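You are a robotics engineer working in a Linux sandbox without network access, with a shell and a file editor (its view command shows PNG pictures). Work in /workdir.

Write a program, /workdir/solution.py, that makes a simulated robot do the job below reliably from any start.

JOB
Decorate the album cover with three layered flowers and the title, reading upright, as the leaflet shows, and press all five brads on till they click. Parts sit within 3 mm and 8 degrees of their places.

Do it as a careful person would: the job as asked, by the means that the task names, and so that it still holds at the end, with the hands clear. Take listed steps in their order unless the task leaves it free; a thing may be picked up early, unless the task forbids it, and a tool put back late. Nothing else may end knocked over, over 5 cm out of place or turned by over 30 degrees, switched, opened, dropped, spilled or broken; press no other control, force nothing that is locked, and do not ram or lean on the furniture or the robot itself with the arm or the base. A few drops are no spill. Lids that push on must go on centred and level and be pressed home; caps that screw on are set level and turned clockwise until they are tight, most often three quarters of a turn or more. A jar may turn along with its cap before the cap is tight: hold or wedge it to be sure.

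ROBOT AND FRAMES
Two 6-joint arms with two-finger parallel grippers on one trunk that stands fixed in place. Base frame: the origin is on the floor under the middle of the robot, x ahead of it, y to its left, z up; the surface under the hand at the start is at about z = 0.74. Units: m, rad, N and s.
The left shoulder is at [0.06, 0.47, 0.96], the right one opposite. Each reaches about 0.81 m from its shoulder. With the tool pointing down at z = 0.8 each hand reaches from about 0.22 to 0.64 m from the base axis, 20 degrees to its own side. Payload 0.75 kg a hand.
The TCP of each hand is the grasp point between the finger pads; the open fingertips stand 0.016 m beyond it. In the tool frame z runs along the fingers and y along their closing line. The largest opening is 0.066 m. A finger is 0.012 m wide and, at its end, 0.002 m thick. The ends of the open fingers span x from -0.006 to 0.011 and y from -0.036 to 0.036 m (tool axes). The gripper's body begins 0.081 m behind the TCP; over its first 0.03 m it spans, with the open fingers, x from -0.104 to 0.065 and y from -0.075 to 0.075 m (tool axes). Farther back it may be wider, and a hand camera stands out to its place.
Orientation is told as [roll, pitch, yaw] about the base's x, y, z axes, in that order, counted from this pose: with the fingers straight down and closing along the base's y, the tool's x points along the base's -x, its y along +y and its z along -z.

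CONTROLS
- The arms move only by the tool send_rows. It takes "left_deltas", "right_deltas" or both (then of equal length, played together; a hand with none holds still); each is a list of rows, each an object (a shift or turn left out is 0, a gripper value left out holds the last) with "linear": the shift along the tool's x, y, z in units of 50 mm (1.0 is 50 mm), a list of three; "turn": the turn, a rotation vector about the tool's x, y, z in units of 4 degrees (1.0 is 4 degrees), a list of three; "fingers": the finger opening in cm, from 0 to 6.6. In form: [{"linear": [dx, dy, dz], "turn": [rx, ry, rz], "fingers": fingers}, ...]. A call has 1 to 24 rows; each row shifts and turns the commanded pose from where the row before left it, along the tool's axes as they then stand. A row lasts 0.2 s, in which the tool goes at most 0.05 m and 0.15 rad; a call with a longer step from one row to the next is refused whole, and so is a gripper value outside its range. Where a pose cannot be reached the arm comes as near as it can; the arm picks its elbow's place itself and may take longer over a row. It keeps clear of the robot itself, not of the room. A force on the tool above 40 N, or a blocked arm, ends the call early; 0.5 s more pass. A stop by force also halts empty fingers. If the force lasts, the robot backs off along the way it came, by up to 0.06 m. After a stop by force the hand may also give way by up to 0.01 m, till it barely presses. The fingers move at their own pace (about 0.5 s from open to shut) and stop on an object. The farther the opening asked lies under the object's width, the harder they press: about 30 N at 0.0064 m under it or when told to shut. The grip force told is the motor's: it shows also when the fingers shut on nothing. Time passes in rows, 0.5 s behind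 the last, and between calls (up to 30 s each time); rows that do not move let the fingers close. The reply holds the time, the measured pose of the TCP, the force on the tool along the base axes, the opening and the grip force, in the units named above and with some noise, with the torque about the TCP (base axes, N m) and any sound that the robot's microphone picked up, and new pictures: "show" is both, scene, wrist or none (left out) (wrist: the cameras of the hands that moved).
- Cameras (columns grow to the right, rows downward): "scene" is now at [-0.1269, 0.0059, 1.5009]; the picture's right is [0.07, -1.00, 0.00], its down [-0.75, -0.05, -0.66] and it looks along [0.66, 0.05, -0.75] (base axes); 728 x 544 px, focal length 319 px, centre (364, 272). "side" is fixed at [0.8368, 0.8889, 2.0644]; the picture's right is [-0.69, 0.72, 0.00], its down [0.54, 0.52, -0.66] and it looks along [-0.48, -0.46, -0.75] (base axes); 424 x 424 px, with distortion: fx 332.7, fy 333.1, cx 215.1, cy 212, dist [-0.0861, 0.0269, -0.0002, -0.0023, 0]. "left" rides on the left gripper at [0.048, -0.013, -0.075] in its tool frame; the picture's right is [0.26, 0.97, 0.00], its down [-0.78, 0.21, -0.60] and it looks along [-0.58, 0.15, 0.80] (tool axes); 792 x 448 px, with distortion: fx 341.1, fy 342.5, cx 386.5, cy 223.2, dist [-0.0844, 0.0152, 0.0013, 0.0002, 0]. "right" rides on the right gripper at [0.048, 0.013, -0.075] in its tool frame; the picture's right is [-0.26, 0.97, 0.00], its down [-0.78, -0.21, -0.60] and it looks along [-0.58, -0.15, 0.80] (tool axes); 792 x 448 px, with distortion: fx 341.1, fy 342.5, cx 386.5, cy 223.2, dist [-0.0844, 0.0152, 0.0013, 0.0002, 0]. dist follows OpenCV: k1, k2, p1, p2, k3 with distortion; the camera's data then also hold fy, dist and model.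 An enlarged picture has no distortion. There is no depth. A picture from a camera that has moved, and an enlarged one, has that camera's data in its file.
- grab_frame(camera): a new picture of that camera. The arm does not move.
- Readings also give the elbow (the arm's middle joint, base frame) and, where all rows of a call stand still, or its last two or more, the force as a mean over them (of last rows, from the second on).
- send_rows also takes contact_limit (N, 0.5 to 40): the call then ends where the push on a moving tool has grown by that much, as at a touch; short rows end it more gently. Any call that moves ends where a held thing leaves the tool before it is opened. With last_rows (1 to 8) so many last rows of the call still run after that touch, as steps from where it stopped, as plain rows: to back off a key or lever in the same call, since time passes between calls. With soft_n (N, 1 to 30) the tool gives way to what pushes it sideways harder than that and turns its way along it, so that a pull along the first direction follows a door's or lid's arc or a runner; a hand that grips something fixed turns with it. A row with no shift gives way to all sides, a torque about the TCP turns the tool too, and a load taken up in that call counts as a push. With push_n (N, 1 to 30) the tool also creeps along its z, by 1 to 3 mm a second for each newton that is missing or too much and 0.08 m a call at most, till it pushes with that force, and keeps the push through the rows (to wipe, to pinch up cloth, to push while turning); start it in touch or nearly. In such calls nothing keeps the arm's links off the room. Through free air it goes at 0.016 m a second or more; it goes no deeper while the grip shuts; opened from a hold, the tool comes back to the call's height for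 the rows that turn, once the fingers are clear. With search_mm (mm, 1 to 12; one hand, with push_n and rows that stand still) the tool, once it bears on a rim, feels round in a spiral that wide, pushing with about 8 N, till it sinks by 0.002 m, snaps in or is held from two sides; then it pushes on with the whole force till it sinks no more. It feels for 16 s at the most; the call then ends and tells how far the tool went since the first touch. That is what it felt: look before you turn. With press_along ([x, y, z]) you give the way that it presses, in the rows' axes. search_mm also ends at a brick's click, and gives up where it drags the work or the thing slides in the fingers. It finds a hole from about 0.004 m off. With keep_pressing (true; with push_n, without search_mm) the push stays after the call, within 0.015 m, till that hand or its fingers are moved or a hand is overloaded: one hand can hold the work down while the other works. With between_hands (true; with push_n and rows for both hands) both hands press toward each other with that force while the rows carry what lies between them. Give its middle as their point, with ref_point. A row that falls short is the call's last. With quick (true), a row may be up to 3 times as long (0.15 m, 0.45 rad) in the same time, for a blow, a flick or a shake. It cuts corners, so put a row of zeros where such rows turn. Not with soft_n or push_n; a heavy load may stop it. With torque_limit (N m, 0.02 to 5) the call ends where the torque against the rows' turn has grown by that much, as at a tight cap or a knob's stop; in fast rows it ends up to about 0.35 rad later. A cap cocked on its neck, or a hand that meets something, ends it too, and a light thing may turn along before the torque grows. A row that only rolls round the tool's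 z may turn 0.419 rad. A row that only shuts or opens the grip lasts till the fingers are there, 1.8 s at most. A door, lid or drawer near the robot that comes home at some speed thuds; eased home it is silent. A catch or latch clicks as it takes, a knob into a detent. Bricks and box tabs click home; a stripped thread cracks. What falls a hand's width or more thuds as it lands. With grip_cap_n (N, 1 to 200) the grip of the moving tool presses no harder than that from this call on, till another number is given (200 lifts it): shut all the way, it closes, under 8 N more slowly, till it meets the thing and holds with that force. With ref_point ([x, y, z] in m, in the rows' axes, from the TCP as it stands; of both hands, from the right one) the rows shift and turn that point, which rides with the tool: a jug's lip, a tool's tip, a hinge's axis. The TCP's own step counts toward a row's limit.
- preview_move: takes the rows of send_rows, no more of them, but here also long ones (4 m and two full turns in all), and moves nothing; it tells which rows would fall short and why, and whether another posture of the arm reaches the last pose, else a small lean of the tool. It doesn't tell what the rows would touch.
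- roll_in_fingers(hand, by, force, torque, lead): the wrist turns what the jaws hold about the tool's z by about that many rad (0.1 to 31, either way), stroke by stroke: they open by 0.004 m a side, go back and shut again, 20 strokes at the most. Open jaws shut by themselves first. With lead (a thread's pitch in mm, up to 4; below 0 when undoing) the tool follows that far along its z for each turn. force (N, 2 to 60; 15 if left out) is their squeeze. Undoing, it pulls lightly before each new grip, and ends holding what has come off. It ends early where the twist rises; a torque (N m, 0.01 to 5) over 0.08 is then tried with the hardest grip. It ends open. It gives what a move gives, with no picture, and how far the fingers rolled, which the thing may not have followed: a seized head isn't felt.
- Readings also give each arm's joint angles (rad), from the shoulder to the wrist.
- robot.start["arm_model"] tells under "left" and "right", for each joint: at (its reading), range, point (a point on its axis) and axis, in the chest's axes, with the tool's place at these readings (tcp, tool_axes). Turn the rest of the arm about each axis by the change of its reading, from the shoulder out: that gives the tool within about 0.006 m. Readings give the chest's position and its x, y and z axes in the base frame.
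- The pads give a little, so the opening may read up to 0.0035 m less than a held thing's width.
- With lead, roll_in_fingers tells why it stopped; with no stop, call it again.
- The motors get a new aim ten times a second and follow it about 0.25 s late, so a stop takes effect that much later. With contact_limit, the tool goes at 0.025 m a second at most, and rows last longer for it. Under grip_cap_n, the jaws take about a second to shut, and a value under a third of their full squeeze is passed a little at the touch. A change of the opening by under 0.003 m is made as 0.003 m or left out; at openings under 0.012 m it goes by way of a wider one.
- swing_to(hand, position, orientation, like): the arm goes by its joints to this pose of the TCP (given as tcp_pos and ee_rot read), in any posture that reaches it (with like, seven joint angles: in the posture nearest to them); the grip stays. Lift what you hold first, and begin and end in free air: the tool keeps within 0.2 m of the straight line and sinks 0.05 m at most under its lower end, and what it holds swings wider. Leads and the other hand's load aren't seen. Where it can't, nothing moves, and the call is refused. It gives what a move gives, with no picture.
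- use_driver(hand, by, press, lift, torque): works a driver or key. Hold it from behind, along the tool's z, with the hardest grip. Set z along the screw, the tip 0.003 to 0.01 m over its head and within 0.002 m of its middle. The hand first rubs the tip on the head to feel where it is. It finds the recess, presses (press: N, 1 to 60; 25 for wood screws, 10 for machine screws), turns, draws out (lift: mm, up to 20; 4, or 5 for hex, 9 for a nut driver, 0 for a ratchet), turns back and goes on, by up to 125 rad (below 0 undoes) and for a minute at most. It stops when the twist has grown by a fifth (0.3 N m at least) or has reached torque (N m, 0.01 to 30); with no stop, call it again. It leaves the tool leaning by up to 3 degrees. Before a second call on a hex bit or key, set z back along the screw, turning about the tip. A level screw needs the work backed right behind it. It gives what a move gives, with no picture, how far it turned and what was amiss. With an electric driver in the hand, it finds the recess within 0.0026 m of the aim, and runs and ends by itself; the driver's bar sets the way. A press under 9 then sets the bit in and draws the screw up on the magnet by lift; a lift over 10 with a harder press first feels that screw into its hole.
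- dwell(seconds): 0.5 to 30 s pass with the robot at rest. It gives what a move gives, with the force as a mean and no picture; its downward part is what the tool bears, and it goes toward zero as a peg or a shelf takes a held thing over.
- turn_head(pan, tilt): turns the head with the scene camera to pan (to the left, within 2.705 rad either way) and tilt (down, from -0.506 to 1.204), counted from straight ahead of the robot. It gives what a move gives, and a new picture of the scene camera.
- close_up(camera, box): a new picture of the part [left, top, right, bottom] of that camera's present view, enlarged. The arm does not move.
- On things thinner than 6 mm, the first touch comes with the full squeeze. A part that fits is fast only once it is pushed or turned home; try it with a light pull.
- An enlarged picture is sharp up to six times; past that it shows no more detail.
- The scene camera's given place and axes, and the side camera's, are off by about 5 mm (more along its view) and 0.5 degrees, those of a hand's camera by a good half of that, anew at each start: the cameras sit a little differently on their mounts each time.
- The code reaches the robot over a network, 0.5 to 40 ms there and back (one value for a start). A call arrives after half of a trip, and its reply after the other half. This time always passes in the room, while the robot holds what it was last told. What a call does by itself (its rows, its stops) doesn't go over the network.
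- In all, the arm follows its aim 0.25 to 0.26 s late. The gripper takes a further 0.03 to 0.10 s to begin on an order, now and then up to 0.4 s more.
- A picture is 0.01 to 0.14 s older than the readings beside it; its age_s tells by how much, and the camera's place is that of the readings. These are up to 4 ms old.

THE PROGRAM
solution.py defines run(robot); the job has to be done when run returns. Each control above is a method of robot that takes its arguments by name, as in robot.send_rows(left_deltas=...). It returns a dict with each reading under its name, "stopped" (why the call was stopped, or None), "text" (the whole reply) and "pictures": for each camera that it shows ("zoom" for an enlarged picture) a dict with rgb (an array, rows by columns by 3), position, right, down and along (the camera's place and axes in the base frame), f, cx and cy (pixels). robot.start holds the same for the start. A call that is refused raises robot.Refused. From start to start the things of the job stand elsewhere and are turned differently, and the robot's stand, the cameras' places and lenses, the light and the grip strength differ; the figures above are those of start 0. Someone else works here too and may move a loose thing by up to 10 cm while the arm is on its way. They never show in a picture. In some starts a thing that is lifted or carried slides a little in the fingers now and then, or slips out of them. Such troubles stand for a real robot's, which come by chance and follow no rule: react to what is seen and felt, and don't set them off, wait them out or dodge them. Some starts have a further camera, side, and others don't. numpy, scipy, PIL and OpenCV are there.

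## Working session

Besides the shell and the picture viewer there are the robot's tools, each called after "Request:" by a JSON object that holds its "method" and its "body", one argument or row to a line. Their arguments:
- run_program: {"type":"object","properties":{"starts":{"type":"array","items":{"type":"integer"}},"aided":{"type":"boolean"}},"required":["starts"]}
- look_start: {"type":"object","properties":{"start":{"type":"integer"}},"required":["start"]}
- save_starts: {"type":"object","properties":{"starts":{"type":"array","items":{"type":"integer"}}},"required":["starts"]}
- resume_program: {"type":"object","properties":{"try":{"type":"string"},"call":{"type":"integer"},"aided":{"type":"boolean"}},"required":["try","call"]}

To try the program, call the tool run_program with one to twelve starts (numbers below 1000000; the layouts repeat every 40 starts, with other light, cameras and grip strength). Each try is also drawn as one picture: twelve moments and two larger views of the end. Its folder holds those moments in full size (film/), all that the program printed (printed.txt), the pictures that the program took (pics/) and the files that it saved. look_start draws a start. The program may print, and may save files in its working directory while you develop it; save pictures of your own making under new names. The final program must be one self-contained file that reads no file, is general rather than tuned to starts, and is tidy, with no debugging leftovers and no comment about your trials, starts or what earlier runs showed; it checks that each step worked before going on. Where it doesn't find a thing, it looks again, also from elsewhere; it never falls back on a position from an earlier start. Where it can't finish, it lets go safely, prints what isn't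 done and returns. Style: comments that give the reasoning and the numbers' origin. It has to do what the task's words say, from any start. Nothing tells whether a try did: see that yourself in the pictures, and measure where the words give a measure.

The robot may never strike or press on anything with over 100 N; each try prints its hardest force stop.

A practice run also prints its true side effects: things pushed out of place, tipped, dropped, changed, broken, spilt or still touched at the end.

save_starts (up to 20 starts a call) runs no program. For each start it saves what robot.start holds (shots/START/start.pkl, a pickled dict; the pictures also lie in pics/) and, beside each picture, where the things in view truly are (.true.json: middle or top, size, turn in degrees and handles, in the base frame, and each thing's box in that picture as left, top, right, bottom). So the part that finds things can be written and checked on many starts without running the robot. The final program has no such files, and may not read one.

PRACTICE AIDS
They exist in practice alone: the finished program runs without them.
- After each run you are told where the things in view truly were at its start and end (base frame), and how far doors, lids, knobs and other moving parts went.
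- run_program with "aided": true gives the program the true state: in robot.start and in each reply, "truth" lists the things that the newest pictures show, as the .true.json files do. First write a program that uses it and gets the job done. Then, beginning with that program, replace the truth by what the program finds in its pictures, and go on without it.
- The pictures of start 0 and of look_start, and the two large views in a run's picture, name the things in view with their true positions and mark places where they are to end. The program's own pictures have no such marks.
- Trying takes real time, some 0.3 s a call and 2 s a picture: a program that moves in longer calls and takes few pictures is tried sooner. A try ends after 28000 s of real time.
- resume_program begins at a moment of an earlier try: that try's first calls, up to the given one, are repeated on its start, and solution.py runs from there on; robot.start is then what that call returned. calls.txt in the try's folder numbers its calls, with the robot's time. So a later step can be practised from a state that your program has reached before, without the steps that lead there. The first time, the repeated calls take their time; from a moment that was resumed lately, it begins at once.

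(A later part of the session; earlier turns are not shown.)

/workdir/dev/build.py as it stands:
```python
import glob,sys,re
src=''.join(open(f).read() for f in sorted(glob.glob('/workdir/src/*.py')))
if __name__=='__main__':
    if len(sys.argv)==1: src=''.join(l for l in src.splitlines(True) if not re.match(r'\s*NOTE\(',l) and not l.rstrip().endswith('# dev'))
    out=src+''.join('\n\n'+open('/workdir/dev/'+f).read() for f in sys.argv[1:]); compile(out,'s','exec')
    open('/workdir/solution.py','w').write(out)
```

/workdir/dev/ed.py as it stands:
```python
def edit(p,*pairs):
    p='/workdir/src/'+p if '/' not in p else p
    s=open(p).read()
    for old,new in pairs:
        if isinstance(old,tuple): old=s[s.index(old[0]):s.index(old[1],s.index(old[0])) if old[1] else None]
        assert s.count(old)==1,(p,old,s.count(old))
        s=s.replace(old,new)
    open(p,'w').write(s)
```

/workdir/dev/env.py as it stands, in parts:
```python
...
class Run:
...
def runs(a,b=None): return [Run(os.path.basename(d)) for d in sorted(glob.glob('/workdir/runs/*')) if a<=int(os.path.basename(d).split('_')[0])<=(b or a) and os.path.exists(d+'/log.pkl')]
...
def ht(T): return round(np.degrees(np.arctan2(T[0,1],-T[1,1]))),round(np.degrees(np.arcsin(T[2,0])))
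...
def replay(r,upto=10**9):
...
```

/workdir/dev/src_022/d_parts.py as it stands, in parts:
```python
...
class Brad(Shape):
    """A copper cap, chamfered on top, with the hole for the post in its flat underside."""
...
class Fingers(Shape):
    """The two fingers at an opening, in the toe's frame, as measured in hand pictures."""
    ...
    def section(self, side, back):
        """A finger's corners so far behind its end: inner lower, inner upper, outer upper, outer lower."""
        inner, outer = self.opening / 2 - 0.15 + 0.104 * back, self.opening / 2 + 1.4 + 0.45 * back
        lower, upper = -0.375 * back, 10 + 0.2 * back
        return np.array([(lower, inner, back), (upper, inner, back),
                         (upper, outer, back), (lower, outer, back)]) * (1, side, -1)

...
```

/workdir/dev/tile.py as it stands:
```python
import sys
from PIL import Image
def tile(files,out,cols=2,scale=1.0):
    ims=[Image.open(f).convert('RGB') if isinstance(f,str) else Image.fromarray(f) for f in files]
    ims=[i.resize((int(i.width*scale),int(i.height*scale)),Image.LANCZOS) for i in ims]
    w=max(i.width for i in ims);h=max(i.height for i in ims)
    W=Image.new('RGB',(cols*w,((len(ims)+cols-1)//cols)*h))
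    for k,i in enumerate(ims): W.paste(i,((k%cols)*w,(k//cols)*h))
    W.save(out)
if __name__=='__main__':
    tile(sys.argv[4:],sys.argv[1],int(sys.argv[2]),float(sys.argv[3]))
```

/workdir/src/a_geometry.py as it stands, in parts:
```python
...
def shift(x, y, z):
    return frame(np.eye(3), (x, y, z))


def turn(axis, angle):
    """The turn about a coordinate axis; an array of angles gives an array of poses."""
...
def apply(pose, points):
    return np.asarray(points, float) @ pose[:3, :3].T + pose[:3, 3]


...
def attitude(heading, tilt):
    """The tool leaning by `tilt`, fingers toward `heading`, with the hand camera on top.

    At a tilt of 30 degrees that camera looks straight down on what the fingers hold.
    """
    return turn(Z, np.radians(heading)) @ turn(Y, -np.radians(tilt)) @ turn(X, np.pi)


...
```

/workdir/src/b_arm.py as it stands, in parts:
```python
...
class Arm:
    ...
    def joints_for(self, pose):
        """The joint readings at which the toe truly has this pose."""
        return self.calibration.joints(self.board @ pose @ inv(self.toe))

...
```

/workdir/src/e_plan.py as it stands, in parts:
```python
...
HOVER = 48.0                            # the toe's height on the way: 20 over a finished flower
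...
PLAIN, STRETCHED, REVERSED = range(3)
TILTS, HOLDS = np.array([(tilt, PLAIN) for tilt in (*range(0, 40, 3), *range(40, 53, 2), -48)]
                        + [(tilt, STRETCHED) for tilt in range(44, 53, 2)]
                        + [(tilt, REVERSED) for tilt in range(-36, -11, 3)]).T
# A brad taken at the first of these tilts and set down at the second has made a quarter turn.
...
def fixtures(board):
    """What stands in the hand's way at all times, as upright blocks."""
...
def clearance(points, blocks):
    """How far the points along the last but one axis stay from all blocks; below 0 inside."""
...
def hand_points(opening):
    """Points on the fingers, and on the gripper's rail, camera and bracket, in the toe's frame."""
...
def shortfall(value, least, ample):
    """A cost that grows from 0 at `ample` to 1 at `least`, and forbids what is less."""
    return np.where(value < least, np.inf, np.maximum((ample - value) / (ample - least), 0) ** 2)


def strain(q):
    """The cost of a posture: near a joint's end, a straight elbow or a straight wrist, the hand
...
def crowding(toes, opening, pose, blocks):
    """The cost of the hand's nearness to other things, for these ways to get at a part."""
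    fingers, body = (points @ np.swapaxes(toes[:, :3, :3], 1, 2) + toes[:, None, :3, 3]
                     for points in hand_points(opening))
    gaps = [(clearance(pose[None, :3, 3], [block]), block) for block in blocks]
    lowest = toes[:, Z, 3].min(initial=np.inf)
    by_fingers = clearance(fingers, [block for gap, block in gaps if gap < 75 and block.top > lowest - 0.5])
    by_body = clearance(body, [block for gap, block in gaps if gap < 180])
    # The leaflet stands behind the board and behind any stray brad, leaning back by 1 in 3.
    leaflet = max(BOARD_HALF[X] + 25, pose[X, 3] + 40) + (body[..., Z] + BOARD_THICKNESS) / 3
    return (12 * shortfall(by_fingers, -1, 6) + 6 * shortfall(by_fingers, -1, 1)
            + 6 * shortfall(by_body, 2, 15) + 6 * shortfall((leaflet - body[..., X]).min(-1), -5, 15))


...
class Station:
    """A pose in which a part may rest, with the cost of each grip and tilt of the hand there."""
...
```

```bash
cd /workdir/dev; cat > t30.py <<'EOF'
from env import *
for name,xy in (('023_start101',(180,-72)),('023_start61',(180,-72)),('023_start78',(182,-72)),('023_start75',(181,-101))):
    r=Run(name); J=replay(r)
    sv=r['survey'][-1]['parts']
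    print(name,[p[1][:3,3].round(1) for p in sv[-5:] if p[1] is not None], J.board[:3,3])
    print([f['pose'][:3,3].round(1) for f in r['found'][-2:]])
    pose=shift(*xy,-13); arm=J.arms[1]; blocks=fixtures(J.board)
    st=Station(Brad(),pose,[arm],blocks)
    hov=shift(0,0,HOVER+13)@st.toes
    s1=strain(arm.joints_for(st.toes)); s2=strain(arm.joints_for(hov)); q=arm.joints_for(st.toes)
    f,b=(points @ np.swapaxes(st.toes[..., :3, :3], -1, -2) + st.toes[..., None, :3, 3] for points in hand_points(21))
    c=clearance(f,blocks); cb=clearance(b,blocks)
    print('toe',arm.toe[:3,3])
    for k in np.flatnonzero(HOLDS==REVERSED)[:4]:
        for i in range(16,23): print('  ',TILTS[k],i*10,'strain',s1[i,k].round(1),s2[i,k].round(1),'clear',c[i,k].round(1),cb[i,k].round(1),q[i,k]) if c[i,k]>-2.5 else 0
EOF
python t30.py
```

```text
023_start101 [array([-127.1, -101. ,    5. ]), array([-121.2, -327.2,    5. ]), array([-120.8,   82. ,    5. ]), array([ -79., -126.,    5.])] [463.34 -25.9  758.  ]
[array([180.2, -71.5, -13. ]), array([180.2, -71.6, -13. ])]
toe [-4.78  1.28 16.25]
   -36 160 strain inf inf clear -2.3 27.7 [ 0.72  1.43  0.2  -0.57  1.26  1.16]
   -36 170 strain inf inf clear 0.5 27.7 [ 0.7   1.43  0.2  -0.52  1.16  0.98]
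   -36 180 strain inf inf clear 1.6 27.7 [ 0.67  1.38  0.31 -0.45  1.02  0.81]
   -36 190 strain inf 4.4 clear 0.5 27.7 [ 0.64  1.24  0.6  -0.38  0.8   0.65]
   -36 200 strain 6.8 2.3 clear -2.3 25.1 [ 0.61  1.19  0.71 -0.24  0.68  0.39]
   -33 160 strain inf inf clear -1.7 33.0 [ 0.7   1.42  0.2  -0.52  1.28  1.13]
   -33 170 strain inf inf clear 1.2 33.0 [ 0.69  1.42  0.2  -0.46  1.19  0.95]
   -33 180 strain inf inf clear 2.5 32.3 [ 0.66  1.43  0.2  -0.38  1.11  0.75]
   -33 190 strain inf 17.4 clear 1.2 28.0 [ 0.64  1.31  0.42 -0.31  0.93  0.57]
   -33 200 strain inf 4.9 clear -1.7 28.0 [ 0.61  1.24  0.57 -0.19  0.81  0.34]
   -33 210 strain 19.8 3.7 clear -1.9 28.0 [ 0.57  1.22  0.62 -0.03  0.76  0.05]
   -33 220 strain inf 4.2 clear -1.9 28.0 [ 0.54  1.23  0.6   0.13  0.78 -0.25]
   -30 160 strain inf inf clear -1.0 38.2 [ 0.69  1.41  0.2  -0.46  1.31  1.1 ]
   -30 170 strain inf inf clear 1.8 38.2 [ 0.67  1.42  0.2  -0.41  1.22  0.91]
   -30 180 strain inf inf clear 3.3 33.2 [ 0.65  1.42  0.2  -0.34  1.15  0.72]
   -30 190 strain inf inf clear 1.8 33.2 [ 0.63  1.42  0.2  -0.25  1.09  0.5 ]
   -30 200 strain inf inf clear -1.0 33.2 [ 0.6   1.35  0.33 -0.15  0.99  0.29]
   -30 210 strain inf 18.3 clear -1.3 33.2 [ 0.57  1.31  0.42 -0.02  0.92  0.04]
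   -30 220 strain inf inf clear -1.3 33.2 [ 0.54  1.32  0.39  0.11  0.95 -0.22]
   -27 160 strain inf inf clear -0.4 43.3 [ 0.68  1.41  0.2  -0.41  1.33  1.07]
   -27 170 strain inf inf clear 2.5 38.3 [ 0.66  1.41  0.2  -0.36  1.26  0.88]
   -27 180 strain inf inf clear 3.7 38.3 [ 0.64  1.41  0.2  -0.29  1.19  0.69]
   -27 190 strain inf inf clear 2.5 38.3 [ 0.62  1.41  0.2  -0.21  1.14  0.48]
   -27 200 strain inf inf clear -0.4 38.3 [ 0.6   1.41  0.2  -0.12  1.11  0.26]
   -27 210 strain inf inf clear -0.7 38.3 [ 0.57  1.41  0.2  -0.02  1.09  0.03]
   -27 220 strain inf inf clear -0.8 38.3 [ 0.55  1.41  0.2   0.09  1.1  -0.2 ]
023_start61 [array([-126.9, -100.9,    5. ]), array([-37.8,  23.5,   8. ]), array([ -79., -126.,    5.]), array([-121.1, -327.2,    5. ])] [467.68 -14.9  758.  ]
[array([180.5, -71.6, -13. ]), array([180.5, -71.6, -13. ])]
toe [-3.09  1.02 18.84]
   -36 160 strain inf inf clear -2.3 27.7 [ 0.72  1.43  0.2  -0.57  1.26  1.17]
   -36 170 strain inf inf clear 0.5 27.7 [ 0.7   1.43  0.2  -0.52  1.16  0.99]
   -36 180 strain inf inf clear 1.6 27.7 [ 0.68  1.44  0.2  -0.44  1.07  0.79]
   -36 190 strain inf 4.8 clear 0.5 27.7 [ 0.65  1.25  0.58 -0.39  0.81  0.66]
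   -36 200 strain 7.5 2.4 clear -2.3 25.1 [ 0.61  1.19  0.7  -0.25  0.69  0.4 ]
   -33 160 strain inf inf clear -1.7 33.0 [ 0.71  1.42  0.2  -0.52  1.29  1.13]
   -33 170 strain inf inf clear 1.2 33.0 [ 0.69  1.42  0.2  -0.46  1.19  0.95]
   -33 180 strain inf inf clear 2.5 32.3 [ 0.67  1.43  0.2  -0.39  1.11  0.75]
   -33 190 strain inf inf clear 1.2 28.0 [ 0.64  1.33  0.39 -0.31  0.95  0.57]
   -33 200 strain inf 5.2 clear -1.7 28.0 [ 0.61  1.25  0.56 -0.2   0.82  0.34]
   -33 210 strain inf 3.8 clear -1.9 28.0 [ 0.58  1.22  0.61 -0.04  0.76  0.06]
   -33 220 strain inf 4.1 clear -1.9 28.0 [ 0.55  1.23  0.6   0.13  0.78 -0.24]
   -30 160 strain inf inf clear -1.0 38.2 [ 0.69  1.41  0.2  -0.46  1.31  1.1 ]
   -30 170 strain inf inf clear 1.8 38.2 [ 0.68  1.42  0.2  -0.41  1.23  0.92]
   -30 180 strain inf inf clear 3.3 33.2 [ 0.66  1.42  0.2  -0.34  1.15  0.72]
   -30 190 strain inf inf clear 1.8 33.2 [ 0.63  1.42  0.2  -0.25  1.1   0.51]
   -30 200 strain inf inf clear -1.0 33.2 [ 0.61  1.37  0.29 -0.15  1.01  0.29]
   -30 210 strain inf 21.8 clear -1.3 33.2 [ 0.58  1.31  0.41 -0.03  0.93  0.05]
   -30 220 strain inf inf clear -1.3 33.2 [ 0.55  1.32  0.39  0.1   0.94 -0.21]
   -27 160 strain inf inf clear -0.4 43.3 [ 0.68  1.41  0.2  -0.41  1.34  1.07]
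   -27 170 strain inf inf clear 2.5 38.3 [ 0.66  1.41  0.2  -0.36  1.26  0.89]
   -27 180 strain inf inf clear 3.7 38.3 [ 0.65  1.41  0.2  -0.3   1.2   0.69]
   -27 190 strain inf inf clear 2.5 38.3 [ 0.63  1.41  0.2  -0.22  1.15  0.49]
   -27 200 strain inf inf clear -0.4 38.3 [ 0.6   1.41  0.2  -0.12  1.11  0.27]
   -27 210 strain inf inf clear -0.7 38.3 [ 0.58  1.41  0.2  -0.02  1.1   0.04]
   -27 220 strain inf inf clear -0.8 38.3 [ 0.55  1.41  0.2   0.08  1.1  -0.19]
023_start78 [array([  -2.1, -217.1,    5. ]), array([-157.1,  -64.9,    5. ]), array([-110.2, -274.2,    5. ]), array([ 153.1, -288.1,    5. ])] [473.91 -24.43 758.  ]
[array([182.2, -71.5, -13. ]), array([-123.1,   77.6,    5. ])]
toe [-2.84  0.42 19.72]
   -36 160 strain inf inf clear -0.3 27.7 [ 0.7   1.43  0.2  -0.53  1.25  1.27]
   -36 170 strain inf inf clear 1.6 27.7 [ 0.68  1.44  0.2  -0.48  1.15  1.09]
   -36 180 strain inf inf clear 1.6 27.7 [ 0.66  1.39  0.29 -0.41  1.01  0.91]
   -36 190 strain inf 4.6 clear 1.6 26.6 [ 0.63  1.24  0.59 -0.34  0.79  0.75]
   -36 200 strain 7.5 2.4 clear -0.3 23.2 [ 0.59  1.19  0.69 -0.2   0.68  0.49]
   -33 160 strain inf inf clear 0.3 33.0 [ 0.69  1.42  0.2  -0.48  1.27  1.23]
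   -33 170 strain inf inf clear 2.5 33.0 [ 0.67  1.42  0.2  -0.42  1.18  1.05]
   -33 180 strain inf inf clear 2.5 30.3 [ 0.65  1.43  0.2  -0.35  1.1   0.85]
   -33 190 strain inf inf clear 2.5 28.0 [ 0.62  1.32  0.41 -0.27  0.93  0.67]
   -33 200 strain inf 5.3 clear 0.3 28.0 [ 0.59  1.25  0.56 -0.15  0.81  0.44]
   -33 210 strain inf 4.1 clear -1.9 28.0 [0.56 1.23 0.6  0.01 0.76 0.15]
   -33 220 strain inf 4.7 clear -1.9 28.0 [ 0.52  1.24  0.58  0.17  0.78 -0.14]
   -30 160 strain inf inf clear 1.0 38.2 [ 0.67  1.41  0.2  -0.42  1.3   1.2 ]
   -30 170 strain inf inf clear 3.3 37.8 [ 0.66  1.42  0.2  -0.37  1.22  1.02]
   -30 180 strain inf inf clear 3.3 33.2 [ 0.64  1.42  0.2  -0.3   1.14  0.82]
   -30 190 strain inf inf clear 3.3 33.2 [ 0.61  1.42  0.2  -0.21  1.08  0.61]
   -30 200 strain inf inf clear 1.0 33.2 [ 0.59  1.38  0.27 -0.1   1.01  0.38]
   -30 210 strain inf inf clear -1.3 33.2 [0.56 1.32 0.38 0.02 0.93 0.14]
   -30 220 strain inf inf clear -1.3 33.2 [ 0.53  1.35  0.33  0.14  0.97 -0.11]
   -27 160 strain inf inf clear 1.6 43.3 [ 0.66  1.41  0.2  -0.37  1.32  1.17]
   -27 170 strain inf inf clear 3.7 38.3 [ 0.65  1.41  0.2  -0.32  1.25  0.99]
   -27 180 strain inf inf clear 3.7 38.3 [ 0.63  1.41  0.2  -0.26  1.19  0.79]
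   -27 190 strain inf inf clear 3.7 38.3 [ 0.61  1.41  0.2  -0.17  1.14  0.58]
   -27 200 strain inf inf clear 1.6 38.3 [ 0.58  1.41  0.2  -0.08  1.1   0.36]
   -27 210 strain inf inf clear -0.7 38.3 [0.56 1.41 0.2  0.02 1.09 0.14]
   -27 220 strain inf inf clear -0.7 38.3 [ 0.53  1.41  0.2   0.12  1.1  -0.09]
023_start75 [array([-128.1, -148. ,    5. ]), array([-147.1, -223. ,    5. ]), array([ -85.1, -215. ,    5. ]), array([-161.1, -111.2,    5. ])] [469.41 -23.76 758.  ]
[array([ 181.1, -100.7,  -13. ]), array([-121.1,   76.7,    5. ])]
toe [-3.89  2.86 14.82]
   -36 160 strain inf inf clear -1.3 27.7 [ 0.72  1.44  0.2  -0.66  1.2   1.12]
   -36 170 strain inf 6.1 clear 1.5 27.7 [ 0.7   1.27  0.54 -0.65  0.95  1.05]
   -36 180 strain 5.6 1.8 clear 1.6 27.7 [ 0.67  1.17  0.75 -0.62  0.76  0.9 ]
   -36 190 strain 3.3 0.7 clear 1.5 27.7 [ 0.64  1.11  0.87 -0.53  0.61  0.69]
   -36 200 strain 2.5 0.2 clear -1.3 27.7 [ 0.61  1.08  0.93 -0.36  0.51  0.39]
   -33 160 strain inf inf clear -0.7 33.0 [ 0.71  1.43  0.2  -0.6   1.22  1.09]
   -33 170 strain inf inf clear 2.2 32.0 [ 0.69  1.33  0.39 -0.57  1.04  0.96]
   -33 180 strain 12.3 3.2 clear 2.5 30.7 [ 0.66  1.21  0.65 -0.53  0.84  0.82]
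   -33 190 strain 4.5 1.3 clear 2.2 30.1 [ 0.64  1.14  0.78 -0.44  0.7   0.6 ]
   -33 200 strain 3.3 0.7 clear -0.7 31.6 [ 0.61  1.11  0.84 -0.3   0.61  0.32]
   -33 210 strain 2.9 0.5 clear -1.9 33.0 [ 0.57  1.1   0.87 -0.11  0.58 -0.  ]
   -33 220 strain 3.1 0.6 clear -1.9 36.0 [ 0.54  1.11  0.85  0.08  0.6  -0.33]
   -30 160 strain inf inf clear -0.0 33.2 [ 0.69  1.42  0.2  -0.55  1.25  1.06]
   -30 170 strain inf inf clear 2.8 33.2 [ 0.67  1.42  0.2  -0.49  1.16  0.87]
   -30 180 strain inf 6.5 clear 3.3 33.2 [ 0.65  1.26  0.52 -0.45  0.94  0.74]
   -30 190 strain 7.2 2.8 clear 2.8 33.2 [ 0.63  1.19  0.67 -0.37  0.81  0.53]
   -30 200 strain 4.9 1.6 clear -0.0 33.2 [ 0.6   1.15  0.74 -0.26  0.72  0.28]
   -30 210 strain 4.3 1.3 clear -1.3 33.2 [ 0.57  1.14  0.76 -0.11  0.69 -0.01]
   -30 220 strain 4.7 1.5 clear -1.3 39.9 [ 0.54  1.15  0.75  0.04  0.71 -0.3 ]
   -27 160 strain inf inf clear 0.6 38.3 [ 0.68  1.41  0.2  -0.49  1.27  1.03]
   -27 170 strain inf inf clear 3.5 38.3 [ 0.66  1.41  0.2  -0.44  1.2   0.84]
   -27 180 strain inf inf clear 3.7 38.3 [ 0.64  1.41  0.2  -0.38  1.14  0.64]
   -27 190 strain inf 6.7 clear 3.5 38.3 [ 0.62  1.26  0.51 -0.32  0.93  0.47]
   -27 200 strain 15.6 4.1 clear 0.6 38.3 [ 0.6   1.21  0.6  -0.22  0.85  0.24]
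   -27 210 strain 9.5 3.3 clear -0.7 38.3 [ 0.57  1.2   0.63 -0.1   0.82 -0.01]
   -27 220 strain 13.5 3.8 clear -0.7 38.3 [ 0.54  1.21  0.61  0.02  0.84 -0.27]
```

```bash
cd /workdir/dev; cat > t31.py <<'EOF'
from env import *
for name,xy in (('023_start101',(180.2,-71.6)),('023_start61',(180.5,-71.6))):
    r=Run(name); J=replay(r)
    pose=shift(*xy,-13); arm=J.arms[1]; blocks=fixtures(J.board)
    print(name)
    for off in (1.5,3):
      for t in (-33,-36,-39,-42,-45):
        line=f'{off} {t}: '
        for h in (175,180,185,190,195,200,205):
            toe=pose@turn(Z,np.radians(h))@shift(-off,0,-1.3)@attitude(0,t)@shift(-10,0,0)
            q=arm.joints_for(toe); f,b=(apply(toe,p) for p in hand_points(21))
            line+=f' | {h} q{q[1]:.2f} s{strain(q):4.1f} c{clearance(f,blocks):4.1f} w{crowding(toe[None],21,pose,blocks)[0]:4.1f}'
        print(line)
EOF
python t31.py
```

```text
023_start101
1.5 -33:  | 175 q1.43 s inf c 2.5 w 3.0 | 180 q1.43 s inf c 2.5 w 3.0 | 185 q1.43 s inf c 2.5 w 3.0 | 190 q1.32 s inf c 1.4 w 5.3 | 195 q1.27 s inf c-0.1 w11.0 | 200 q1.25 s inf c-1.5 w inf | 205 q1.23 s inf c-1.9 w inf
1.5 -36:  | 175 q1.44 s inf c 1.6 w 4.7 | 180 q1.40 s inf c 1.6 w 4.7 | 185 q1.29 s inf c 1.6 w 4.7 | 190 q1.24 s inf c 0.7 w 6.9 | 195 q1.21 s15.0 c-0.7 w15.5 | 200 q1.19 s 7.2 c-2.1 w inf | 205 q1.18 s 5.9 c-2.5 w inf
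1.5 -39:  | 175 q1.45 s inf c 0.7 w 7.1 | 180 q1.30 s inf c 0.7 w 7.1 | 185 q1.24 s inf c 0.7 w 7.1 | 190 q1.20 s 9.6 c 0.1 w 9.5 | 195 q1.17 s 5.6 c-1.3 w inf | 200 q1.15 s 4.8 c-2.6 w inf | 205 q1.14 s 4.4 c-3.2 w inf
1.5 -42:  | 175 q1.33 s inf c-0.3 w12.2 | 180 q1.25 s inf c-0.3 w12.2 | 185 q1.20 s11.3 c-0.3 w12.2 | 190 q1.17 s 5.6 c-0.4 w13.0 | 195 q1.14 s 4.6 c-1.8 w inf | 200 q1.12 s 4.1 c-3.1 w inf | 205 q1.11 s 4.0 c-3.9 w inf
1.5 -45:  | 175 q1.29 s inf c-1.3 w inf | 180 q1.22 s inf c-1.3 w inf | 185 q1.18 s 6.2 c-1.3 w inf | 190 q1.15 s 4.8 c-1.3 w inf | 195 q1.12 s 4.2 c-2.3 w inf | 200 q1.10 s 4.1 c-3.6 w inf | 205 q1.09 s 4.4 c-4.7 w inf
3 -33:  | 175 q1.43 s inf c 2.5 w 3.0 | 180 q1.43 s inf c 2.5 w 3.0 | 185 q1.43 s inf c 2.5 w 3.0 | 190 q1.34 s inf c 2.5 w 3.0 | 195 q1.29 s inf c 1.3 w 5.3 | 200 q1.26 s inf c-0.0 w10.6 | 205 q1.24 s inf c-1.3 w inf
3 -36:  | 175 q1.44 s inf c 1.6 w 4.7 | 180 q1.44 s inf c 1.6 w 4.7 | 185 q1.31 s inf c 1.6 w 4.7 | 190 q1.25 s inf c 1.6 w 4.7 | 195 q1.22 s inf c 0.7 w 6.9 | 200 q1.20 s 9.8 c-0.6 w14.8 | 205 q1.19 s 6.5 c-1.9 w inf
3 -39:  | 175 q1.45 s inf c 0.7 w 7.1 | 180 q1.31 s inf c 0.7 w 7.1 | 185 q1.25 s inf c 0.7 w 7.1 | 190 q1.21 s13.0 c 0.7 w 7.1 | 195 q1.18 s 6.0 c 0.2 w 9.5 | 200 q1.16 s 5.1 c-1.2 w inf | 205 q1.15 s 4.7 c-2.4 w inf
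3 -42:  | 175 q1.34 s inf c-0.3 w12.2 | 180 q1.26 s inf c-0.3 w12.2 | 185 q1.21 s14.9 c-0.3 w12.2 | 190 q1.18 s 5.9 c-0.3 w12.2 | 195 q1.15 s 4.8 c-0.4 w12.9 | 200 q1.13 s 4.3 c-1.7 w inf | 205 q1.12 s 4.2 c-2.9 w inf
3 -45:  | 175 q1.30 s inf c-1.3 w inf | 180 q1.23 s inf c-1.3 w inf | 185 q1.19 s 6.8 c-1.3 w inf | 190 q1.15 s 5.0 c-1.3 w inf | 195 q1.13 s 4.4 c-1.3 w inf | 200 q1.11 s 4.3 c-2.2 w inf | 205 q1.10 s 4.5 c-3.4 w inf
023_start61
1.5 -33:  | 175 q1.43 s inf c 2.5 w 3.0 | 180 q1.43 s inf c 2.5 w 3.0 | 185 q1.43 s inf c 2.5 w 3.0 | 190 q1.34 s inf c 1.7 w 4.6 | 195 q1.28 s inf c 0.2 w 9.2 | 200 q1.25 s inf c-1.2 w inf | 205 q1.24 s inf c-1.9 w inf
1.5 -36:  | 175 q1.44 s inf c 1.6 w 4.7 | 180 q1.44 s inf c 1.6 w 4.7 | 185 q1.31 s inf c 1.6 w 4.7 | 190 q1.25 s inf c 1.0 w 6.0 | 195 q1.22 s19.2 c-0.4 w13.1 | 200 q1.20 s 8.5 c-1.8 w inf | 205 q1.18 s 6.1 c-2.5 w inf
1.5 -39:  | 175 q1.45 s inf c 0.7 w 7.1 | 180 q1.31 s inf c 0.7 w 7.1 | 185 q1.25 s inf c 0.7 w 7.1 | 190 q1.21 s12.4 c 0.4 w 8.0 | 195 q1.18 s 5.9 c-1.0 w18.0 | 200 q1.16 s 5.0 c-2.3 w inf | 205 q1.14 s 4.5 c-3.2 w inf
1.5 -42:  | 175 q1.35 s inf c-0.3 w12.2 | 180 q1.26 s inf c-0.3 w12.2 | 185 q1.21 s15.0 c-0.3 w12.2 | 190 q1.17 s 5.8 c-0.3 w12.2 | 195 q1.15 s 4.7 c-1.5 w inf | 200 q1.13 s 4.2 c-2.8 w inf | 205 q1.12 s 4.0 c-3.9 w inf
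1.5 -45:  | 175 q1.30 s inf c-1.3 w inf | 180 q1.23 s inf c-1.3 w inf | 185 q1.19 s 6.9 c-1.3 w inf | 190 q1.15 s 5.0 c-1.3 w inf | 195 q1.13 s 4.3 c-2.0 w inf | 200 q1.11 s 4.2 c-3.3 w inf | 205 q1.10 s 4.4 c-4.5 w inf
3 -33:  | 175 q1.42 s inf c 2.5 w 3.0 | 180 q1.43 s inf c 2.5 w 3.0 | 185 q1.43 s inf c 2.5 w 3.0 | 190 q1.37 s inf c 2.5 w 3.0 | 195 q1.30 s inf c 1.6 w 4.7 | 200 q1.27 s inf c 0.3 w 8.9 | 205 q1.25 s inf c-1.0 w inf
3 -36:  | 175 q1.44 s inf c 1.6 w 4.7 | 180 q1.44 s inf c 1.6 w 4.7 | 185 q1.32 s inf c 1.6 w 4.7 | 190 q1.26 s inf c 1.6 w 4.7 | 195 q1.23 s inf c 1.0 w 6.1 | 200 q1.20 s12.0 c-0.3 w12.6 | 205 q1.19 s 7.2 c-1.6 w inf
3 -39:  | 175 q1.45 s inf c 0.7 w 7.1 | 180 q1.33 s inf c 0.7 w 7.1 | 185 q1.26 s inf c 0.7 w 7.1 | 190 q1.21 s17.0 c 0.7 w 7.1 | 195 q1.18 s 6.5 c 0.5 w 8.0 | 200 q1.16 s 5.3 c-0.9 w17.1 | 205 q1.15 s 4.8 c-2.1 w inf
3 -42:  | 175 q1.36 s inf c-0.3 w12.2 | 180 q1.27 s inf c-0.3 w12.2 | 185 q1.22 s19.7 c-0.3 w12.2 | 190 q1.18 s 6.2 c-0.3 w12.2 | 195 q1.15 s 5.0 c-0.3 w12.2 | 200 q1.13 s 4.4 c-1.4 w inf | 205 q1.12 s 4.2 c-2.6 w inf
3 -45:  | 175 q1.31 s inf c-1.3 w inf | 180 q1.24 s inf c-1.0 w inf | 185 q1.19 s 8.2 c-1.3 w inf | 190 q1.16 s 5.2 c-1.3 w inf | 195 q1.13 s 4.5 c-1.3 w inf | 200 q1.11 s 4.3 c-1.9 w inf | 205 q1.10 s 4.5 c-3.1 w inf
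```

```bash
cd /workdir/dev; cat > t32.py <<'EOF'
from env import *
for r in runs(int(sys.argv[1])):
    for g in r['gripped']:
        if g['take'][2,0]<-.1:
            fl=[f for f in r['follow'] if f['call']<=g['call'] and f['call']>g['call']-25 and 'pick' in f['who']]
            print(r.start,ht(g['take']),'miss',(g['before']-g['take'])[:3,3].round(1),'after',(g['toe']-g['take'])[:3,3].round(1),'w',round(g['width'],1),'q',round(g['quality'],2),len(fl),'blind' if any(b['call']==g['call'] for b in r['blind']) else '')
            print('    looks',[(l['call']-g['call'],l['jump'].round(1)) for l in r['look'] if g['call']-25<l['call']<=g['call']],[b['call']-g['call'] for b in r['blind']])
            if len(fl)>8: print(np.array([(f['pose']-g['take'])[:3,3] for f in fl]).round(1).T)
EOF
python t32.py 23
```

```text
50 (180, -27) miss [-0.3  0.2 -0.2] after [-0.1 -0.8 -0.5] w 12.8 q 0.64 3 blind
    looks [(-24, array([ 0.3, -1.9,  0.1])), (-13, array([-0. , -0.2, -0.1])), (-11, array([ 0.4, -0.2,  1.1])), (-9, array([-0. ,  0.2,  0.1])), (-7, array([ 0.1, -0.1, -0.5])), (-5, array([-0.7,  0.6,  0.3]))] [0]
68 (180, -21) miss [-0.3  0.1  0.7] after [-0.5  0.1  1. ] w 13.0 q 0.51 4 
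    looks [(-24, array([ 0.4,  0.6, -0.2])), (-18, array([-0.2, -1.1,  0.6])), (-11, array([-0.3, -0.9, -1.1])), (-9, array([ 0.4, -0.2,  0.4])), (-6, array([-3.2, -2.2, -2.1])), (0, array([-0.3, -0.2,  0.5]))] []
73 (180, -21) miss [0.1 0.3 0.6] after [1.4 0.7 2.8] w 12.7 q 0.59 4 
    looks [(-21, array([ 0.6,  0.1, -0.4])), (-10, array([ 0.1,  0.2, -0. ])), (-8, array([-0. , -0.4,  0.1])), (-6, array([-2. , -1.7, -2.1])), (0, array([-0.4, -0.3,  0. ]))] []
75 (-170, -33) miss [ 0.2 -0.   0.2] after [ 0.2 -0.4  0. ] w 13.0 q 0.56 5 blind
    looks [(-23, array([ 1. ,  0.2, -1.5])), (-12, array([-0. , -0.3, -0.3])), (-10, array([ 0.1, -0.5,  0.1])), (-7, array([ 1.2, -6. , -1.9]))] [0]
78 (-160, -36) miss [1.3 0.7 2.3] after [0.3 1.  1.7] w 12.5 q 0.64 17 
    looks [(-24, array([ 0.1, -0.2, -0.4])), (-22, array([-0.2, -0.4,  0. ])), (-19, array([-1.3,  0.3, -0.9])), (0, array([-0.1, -0.3, -0.2]))] []
[[ 2.4  4.1  2.   2.2  0.7  1.   1.1  1.   0.8  1.1  1.5  1.5  1.5  1.   1.2  1.1  1.3]
 [-0.2  2.3  3.   1.4 -0.3 -1.2 -1.  -0.7  0.2  1.1  0.9  1.2  1.2  0.2  0.3  0.5  0.7]
 [11.6 21.3 15.6 12.5 10.1  2.3  2.3  2.4  2.9  3.6  2.3  1.8  1.9  2.2  2.5  2.3  2.3]]
```

```bash
cd /workdir; python - <<'EOF'
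import sys; sys.path.insert(0,'dev')
from ed import edit
edit('e_plan.py',("range(-36, -11, 3)","range(-39, -11, 3)"),
("12 * shortfall(by_fingers, -1, 6) + 6 * shortfall(by_fingers, -1, 1)","20 * shortfall(by_fingers, -3, 6) + 24 * shortfall(by_fingers, -3, 1)"))
EOF
cd dev; cat > t31.py <<'EOF'
from env import *
def dense(opening):
    fingers = Fingers(opening)
    sections = [fingers.section(side, back) for side in (-1, 1) for back in range(0,39)]
    return np.vstack([np.linspace(a, b, 4)[:3] for corners in sections for a, b in zip(corners, np.roll(corners, 1, 0))])
for name,xy in (('023_start101',(180.2,-71.6)),('023_start61',(180.5,-71.6)),('023_start78',(182.2,-71.5)),('023_start68',(173,-230)),('023_start65',(182.5,-175.5)),('023_start50',(178,-56))):
    r=Run(name); J=replay(r)
    pose=shift(*xy,-13); arm=J.arms[1]; blocks=fixtures(J.board)
    st=Station(Brad(),pose,[arm],blocks); c=st.costs[arm]
    print(name)
    for n in np.argsort(c.ravel())[:6]:
        i,k=np.unravel_index(n,c.shape); toe=st.toes[i,k]
        print('  ',i*10,TILTS[k],HOLDS[k],c[i,k].round(1),strain(arm.joints_for(toe)).round(1),clearance(apply(toe,hand_points(21)[0]),blocks).round(1),clearance(apply(toe,dense(21)),blocks).round(1))
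EOF
python t31.py
```

```text
023_start101
   190 -39 2 21.4 9.6 0.1 -1.6
   200 -36 2 39.4 7.2 -2.1 -2.1
   210 -36 2 44.6 5.6 -2.5 -3.2
   220 -36 2 45.0 5.9 -2.5 -3.9
   200 -39 2 45.0 4.8 -2.6 -2.6
   230 -36 2 60.9 16.9 -2.9 -4.5
023_start61
   190 -39 2 22.8 12.4 0.4 -1.3
   200 -36 2 36.9 8.5 -1.8 -1.9
   200 -39 2 40.8 5.0 -2.3 -2.6
   210 -36 2 44.7 5.7 -2.5 -3.1
   220 -36 2 45.0 5.9 -2.5 -3.9
   230 -36 2 55.2 15.8 -2.6 -4.2
023_start78
   190 -39 2 19.7 10.3 0.7 -0.6
   200 -36 2 21.1 8.2 -0.1 -1.2
   200 -39 2 21.9 4.9 -0.6 -1.9
   210 -36 2 41.5 5.8 -2.3 -2.3
   220 -36 2 45.5 6.5 -2.5 -3.1
   210 -39 2 47.9 4.4 -2.8 -2.8
023_start68
   180 -21 2 14.8 4.1 0.4 0.4
   190 -21 2 15.8 3.2 0.0 -1.4
   180 -24 2 15.9 2.5 -0.2 -0.2
   190 -24 2 17.6 1.8 -0.5 -1.8
   190 -18 2 17.9 5.8 0.6 -1.0
   170 -21 2 18.8 6.2 0.0 -1.4
023_start65
   0 15 0 1.7 0.4 2.2 2.2
   0 12 0 1.9 1.0 2.2 2.2
   0 18 0 2.1 0.1 2.2 1.7
   180 -24 2 2.2 0.0 3.7 3.7
   180 -21 2 2.3 0.1 3.7 3.7
   190 -24 2 2.4 0.0 3.7 3.2
023_start50
   180 -27 2 4.7 1.5 3.7 1.9
   180 -24 2 4.9 2.2 3.7 2.7
   180 -30 2 5.1 1.0 3.1 1.0
   180 -21 2 5.8 3.5 3.7 3.6
   180 -33 2 6.0 0.7 2.4 0.3
   180 -36 2 7.5 0.5 1.6 -0.5
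```

```bash
cd /workdir; python dev/build.py rec.py; cp -r src dev/src_024
```

```text
(no output)
```

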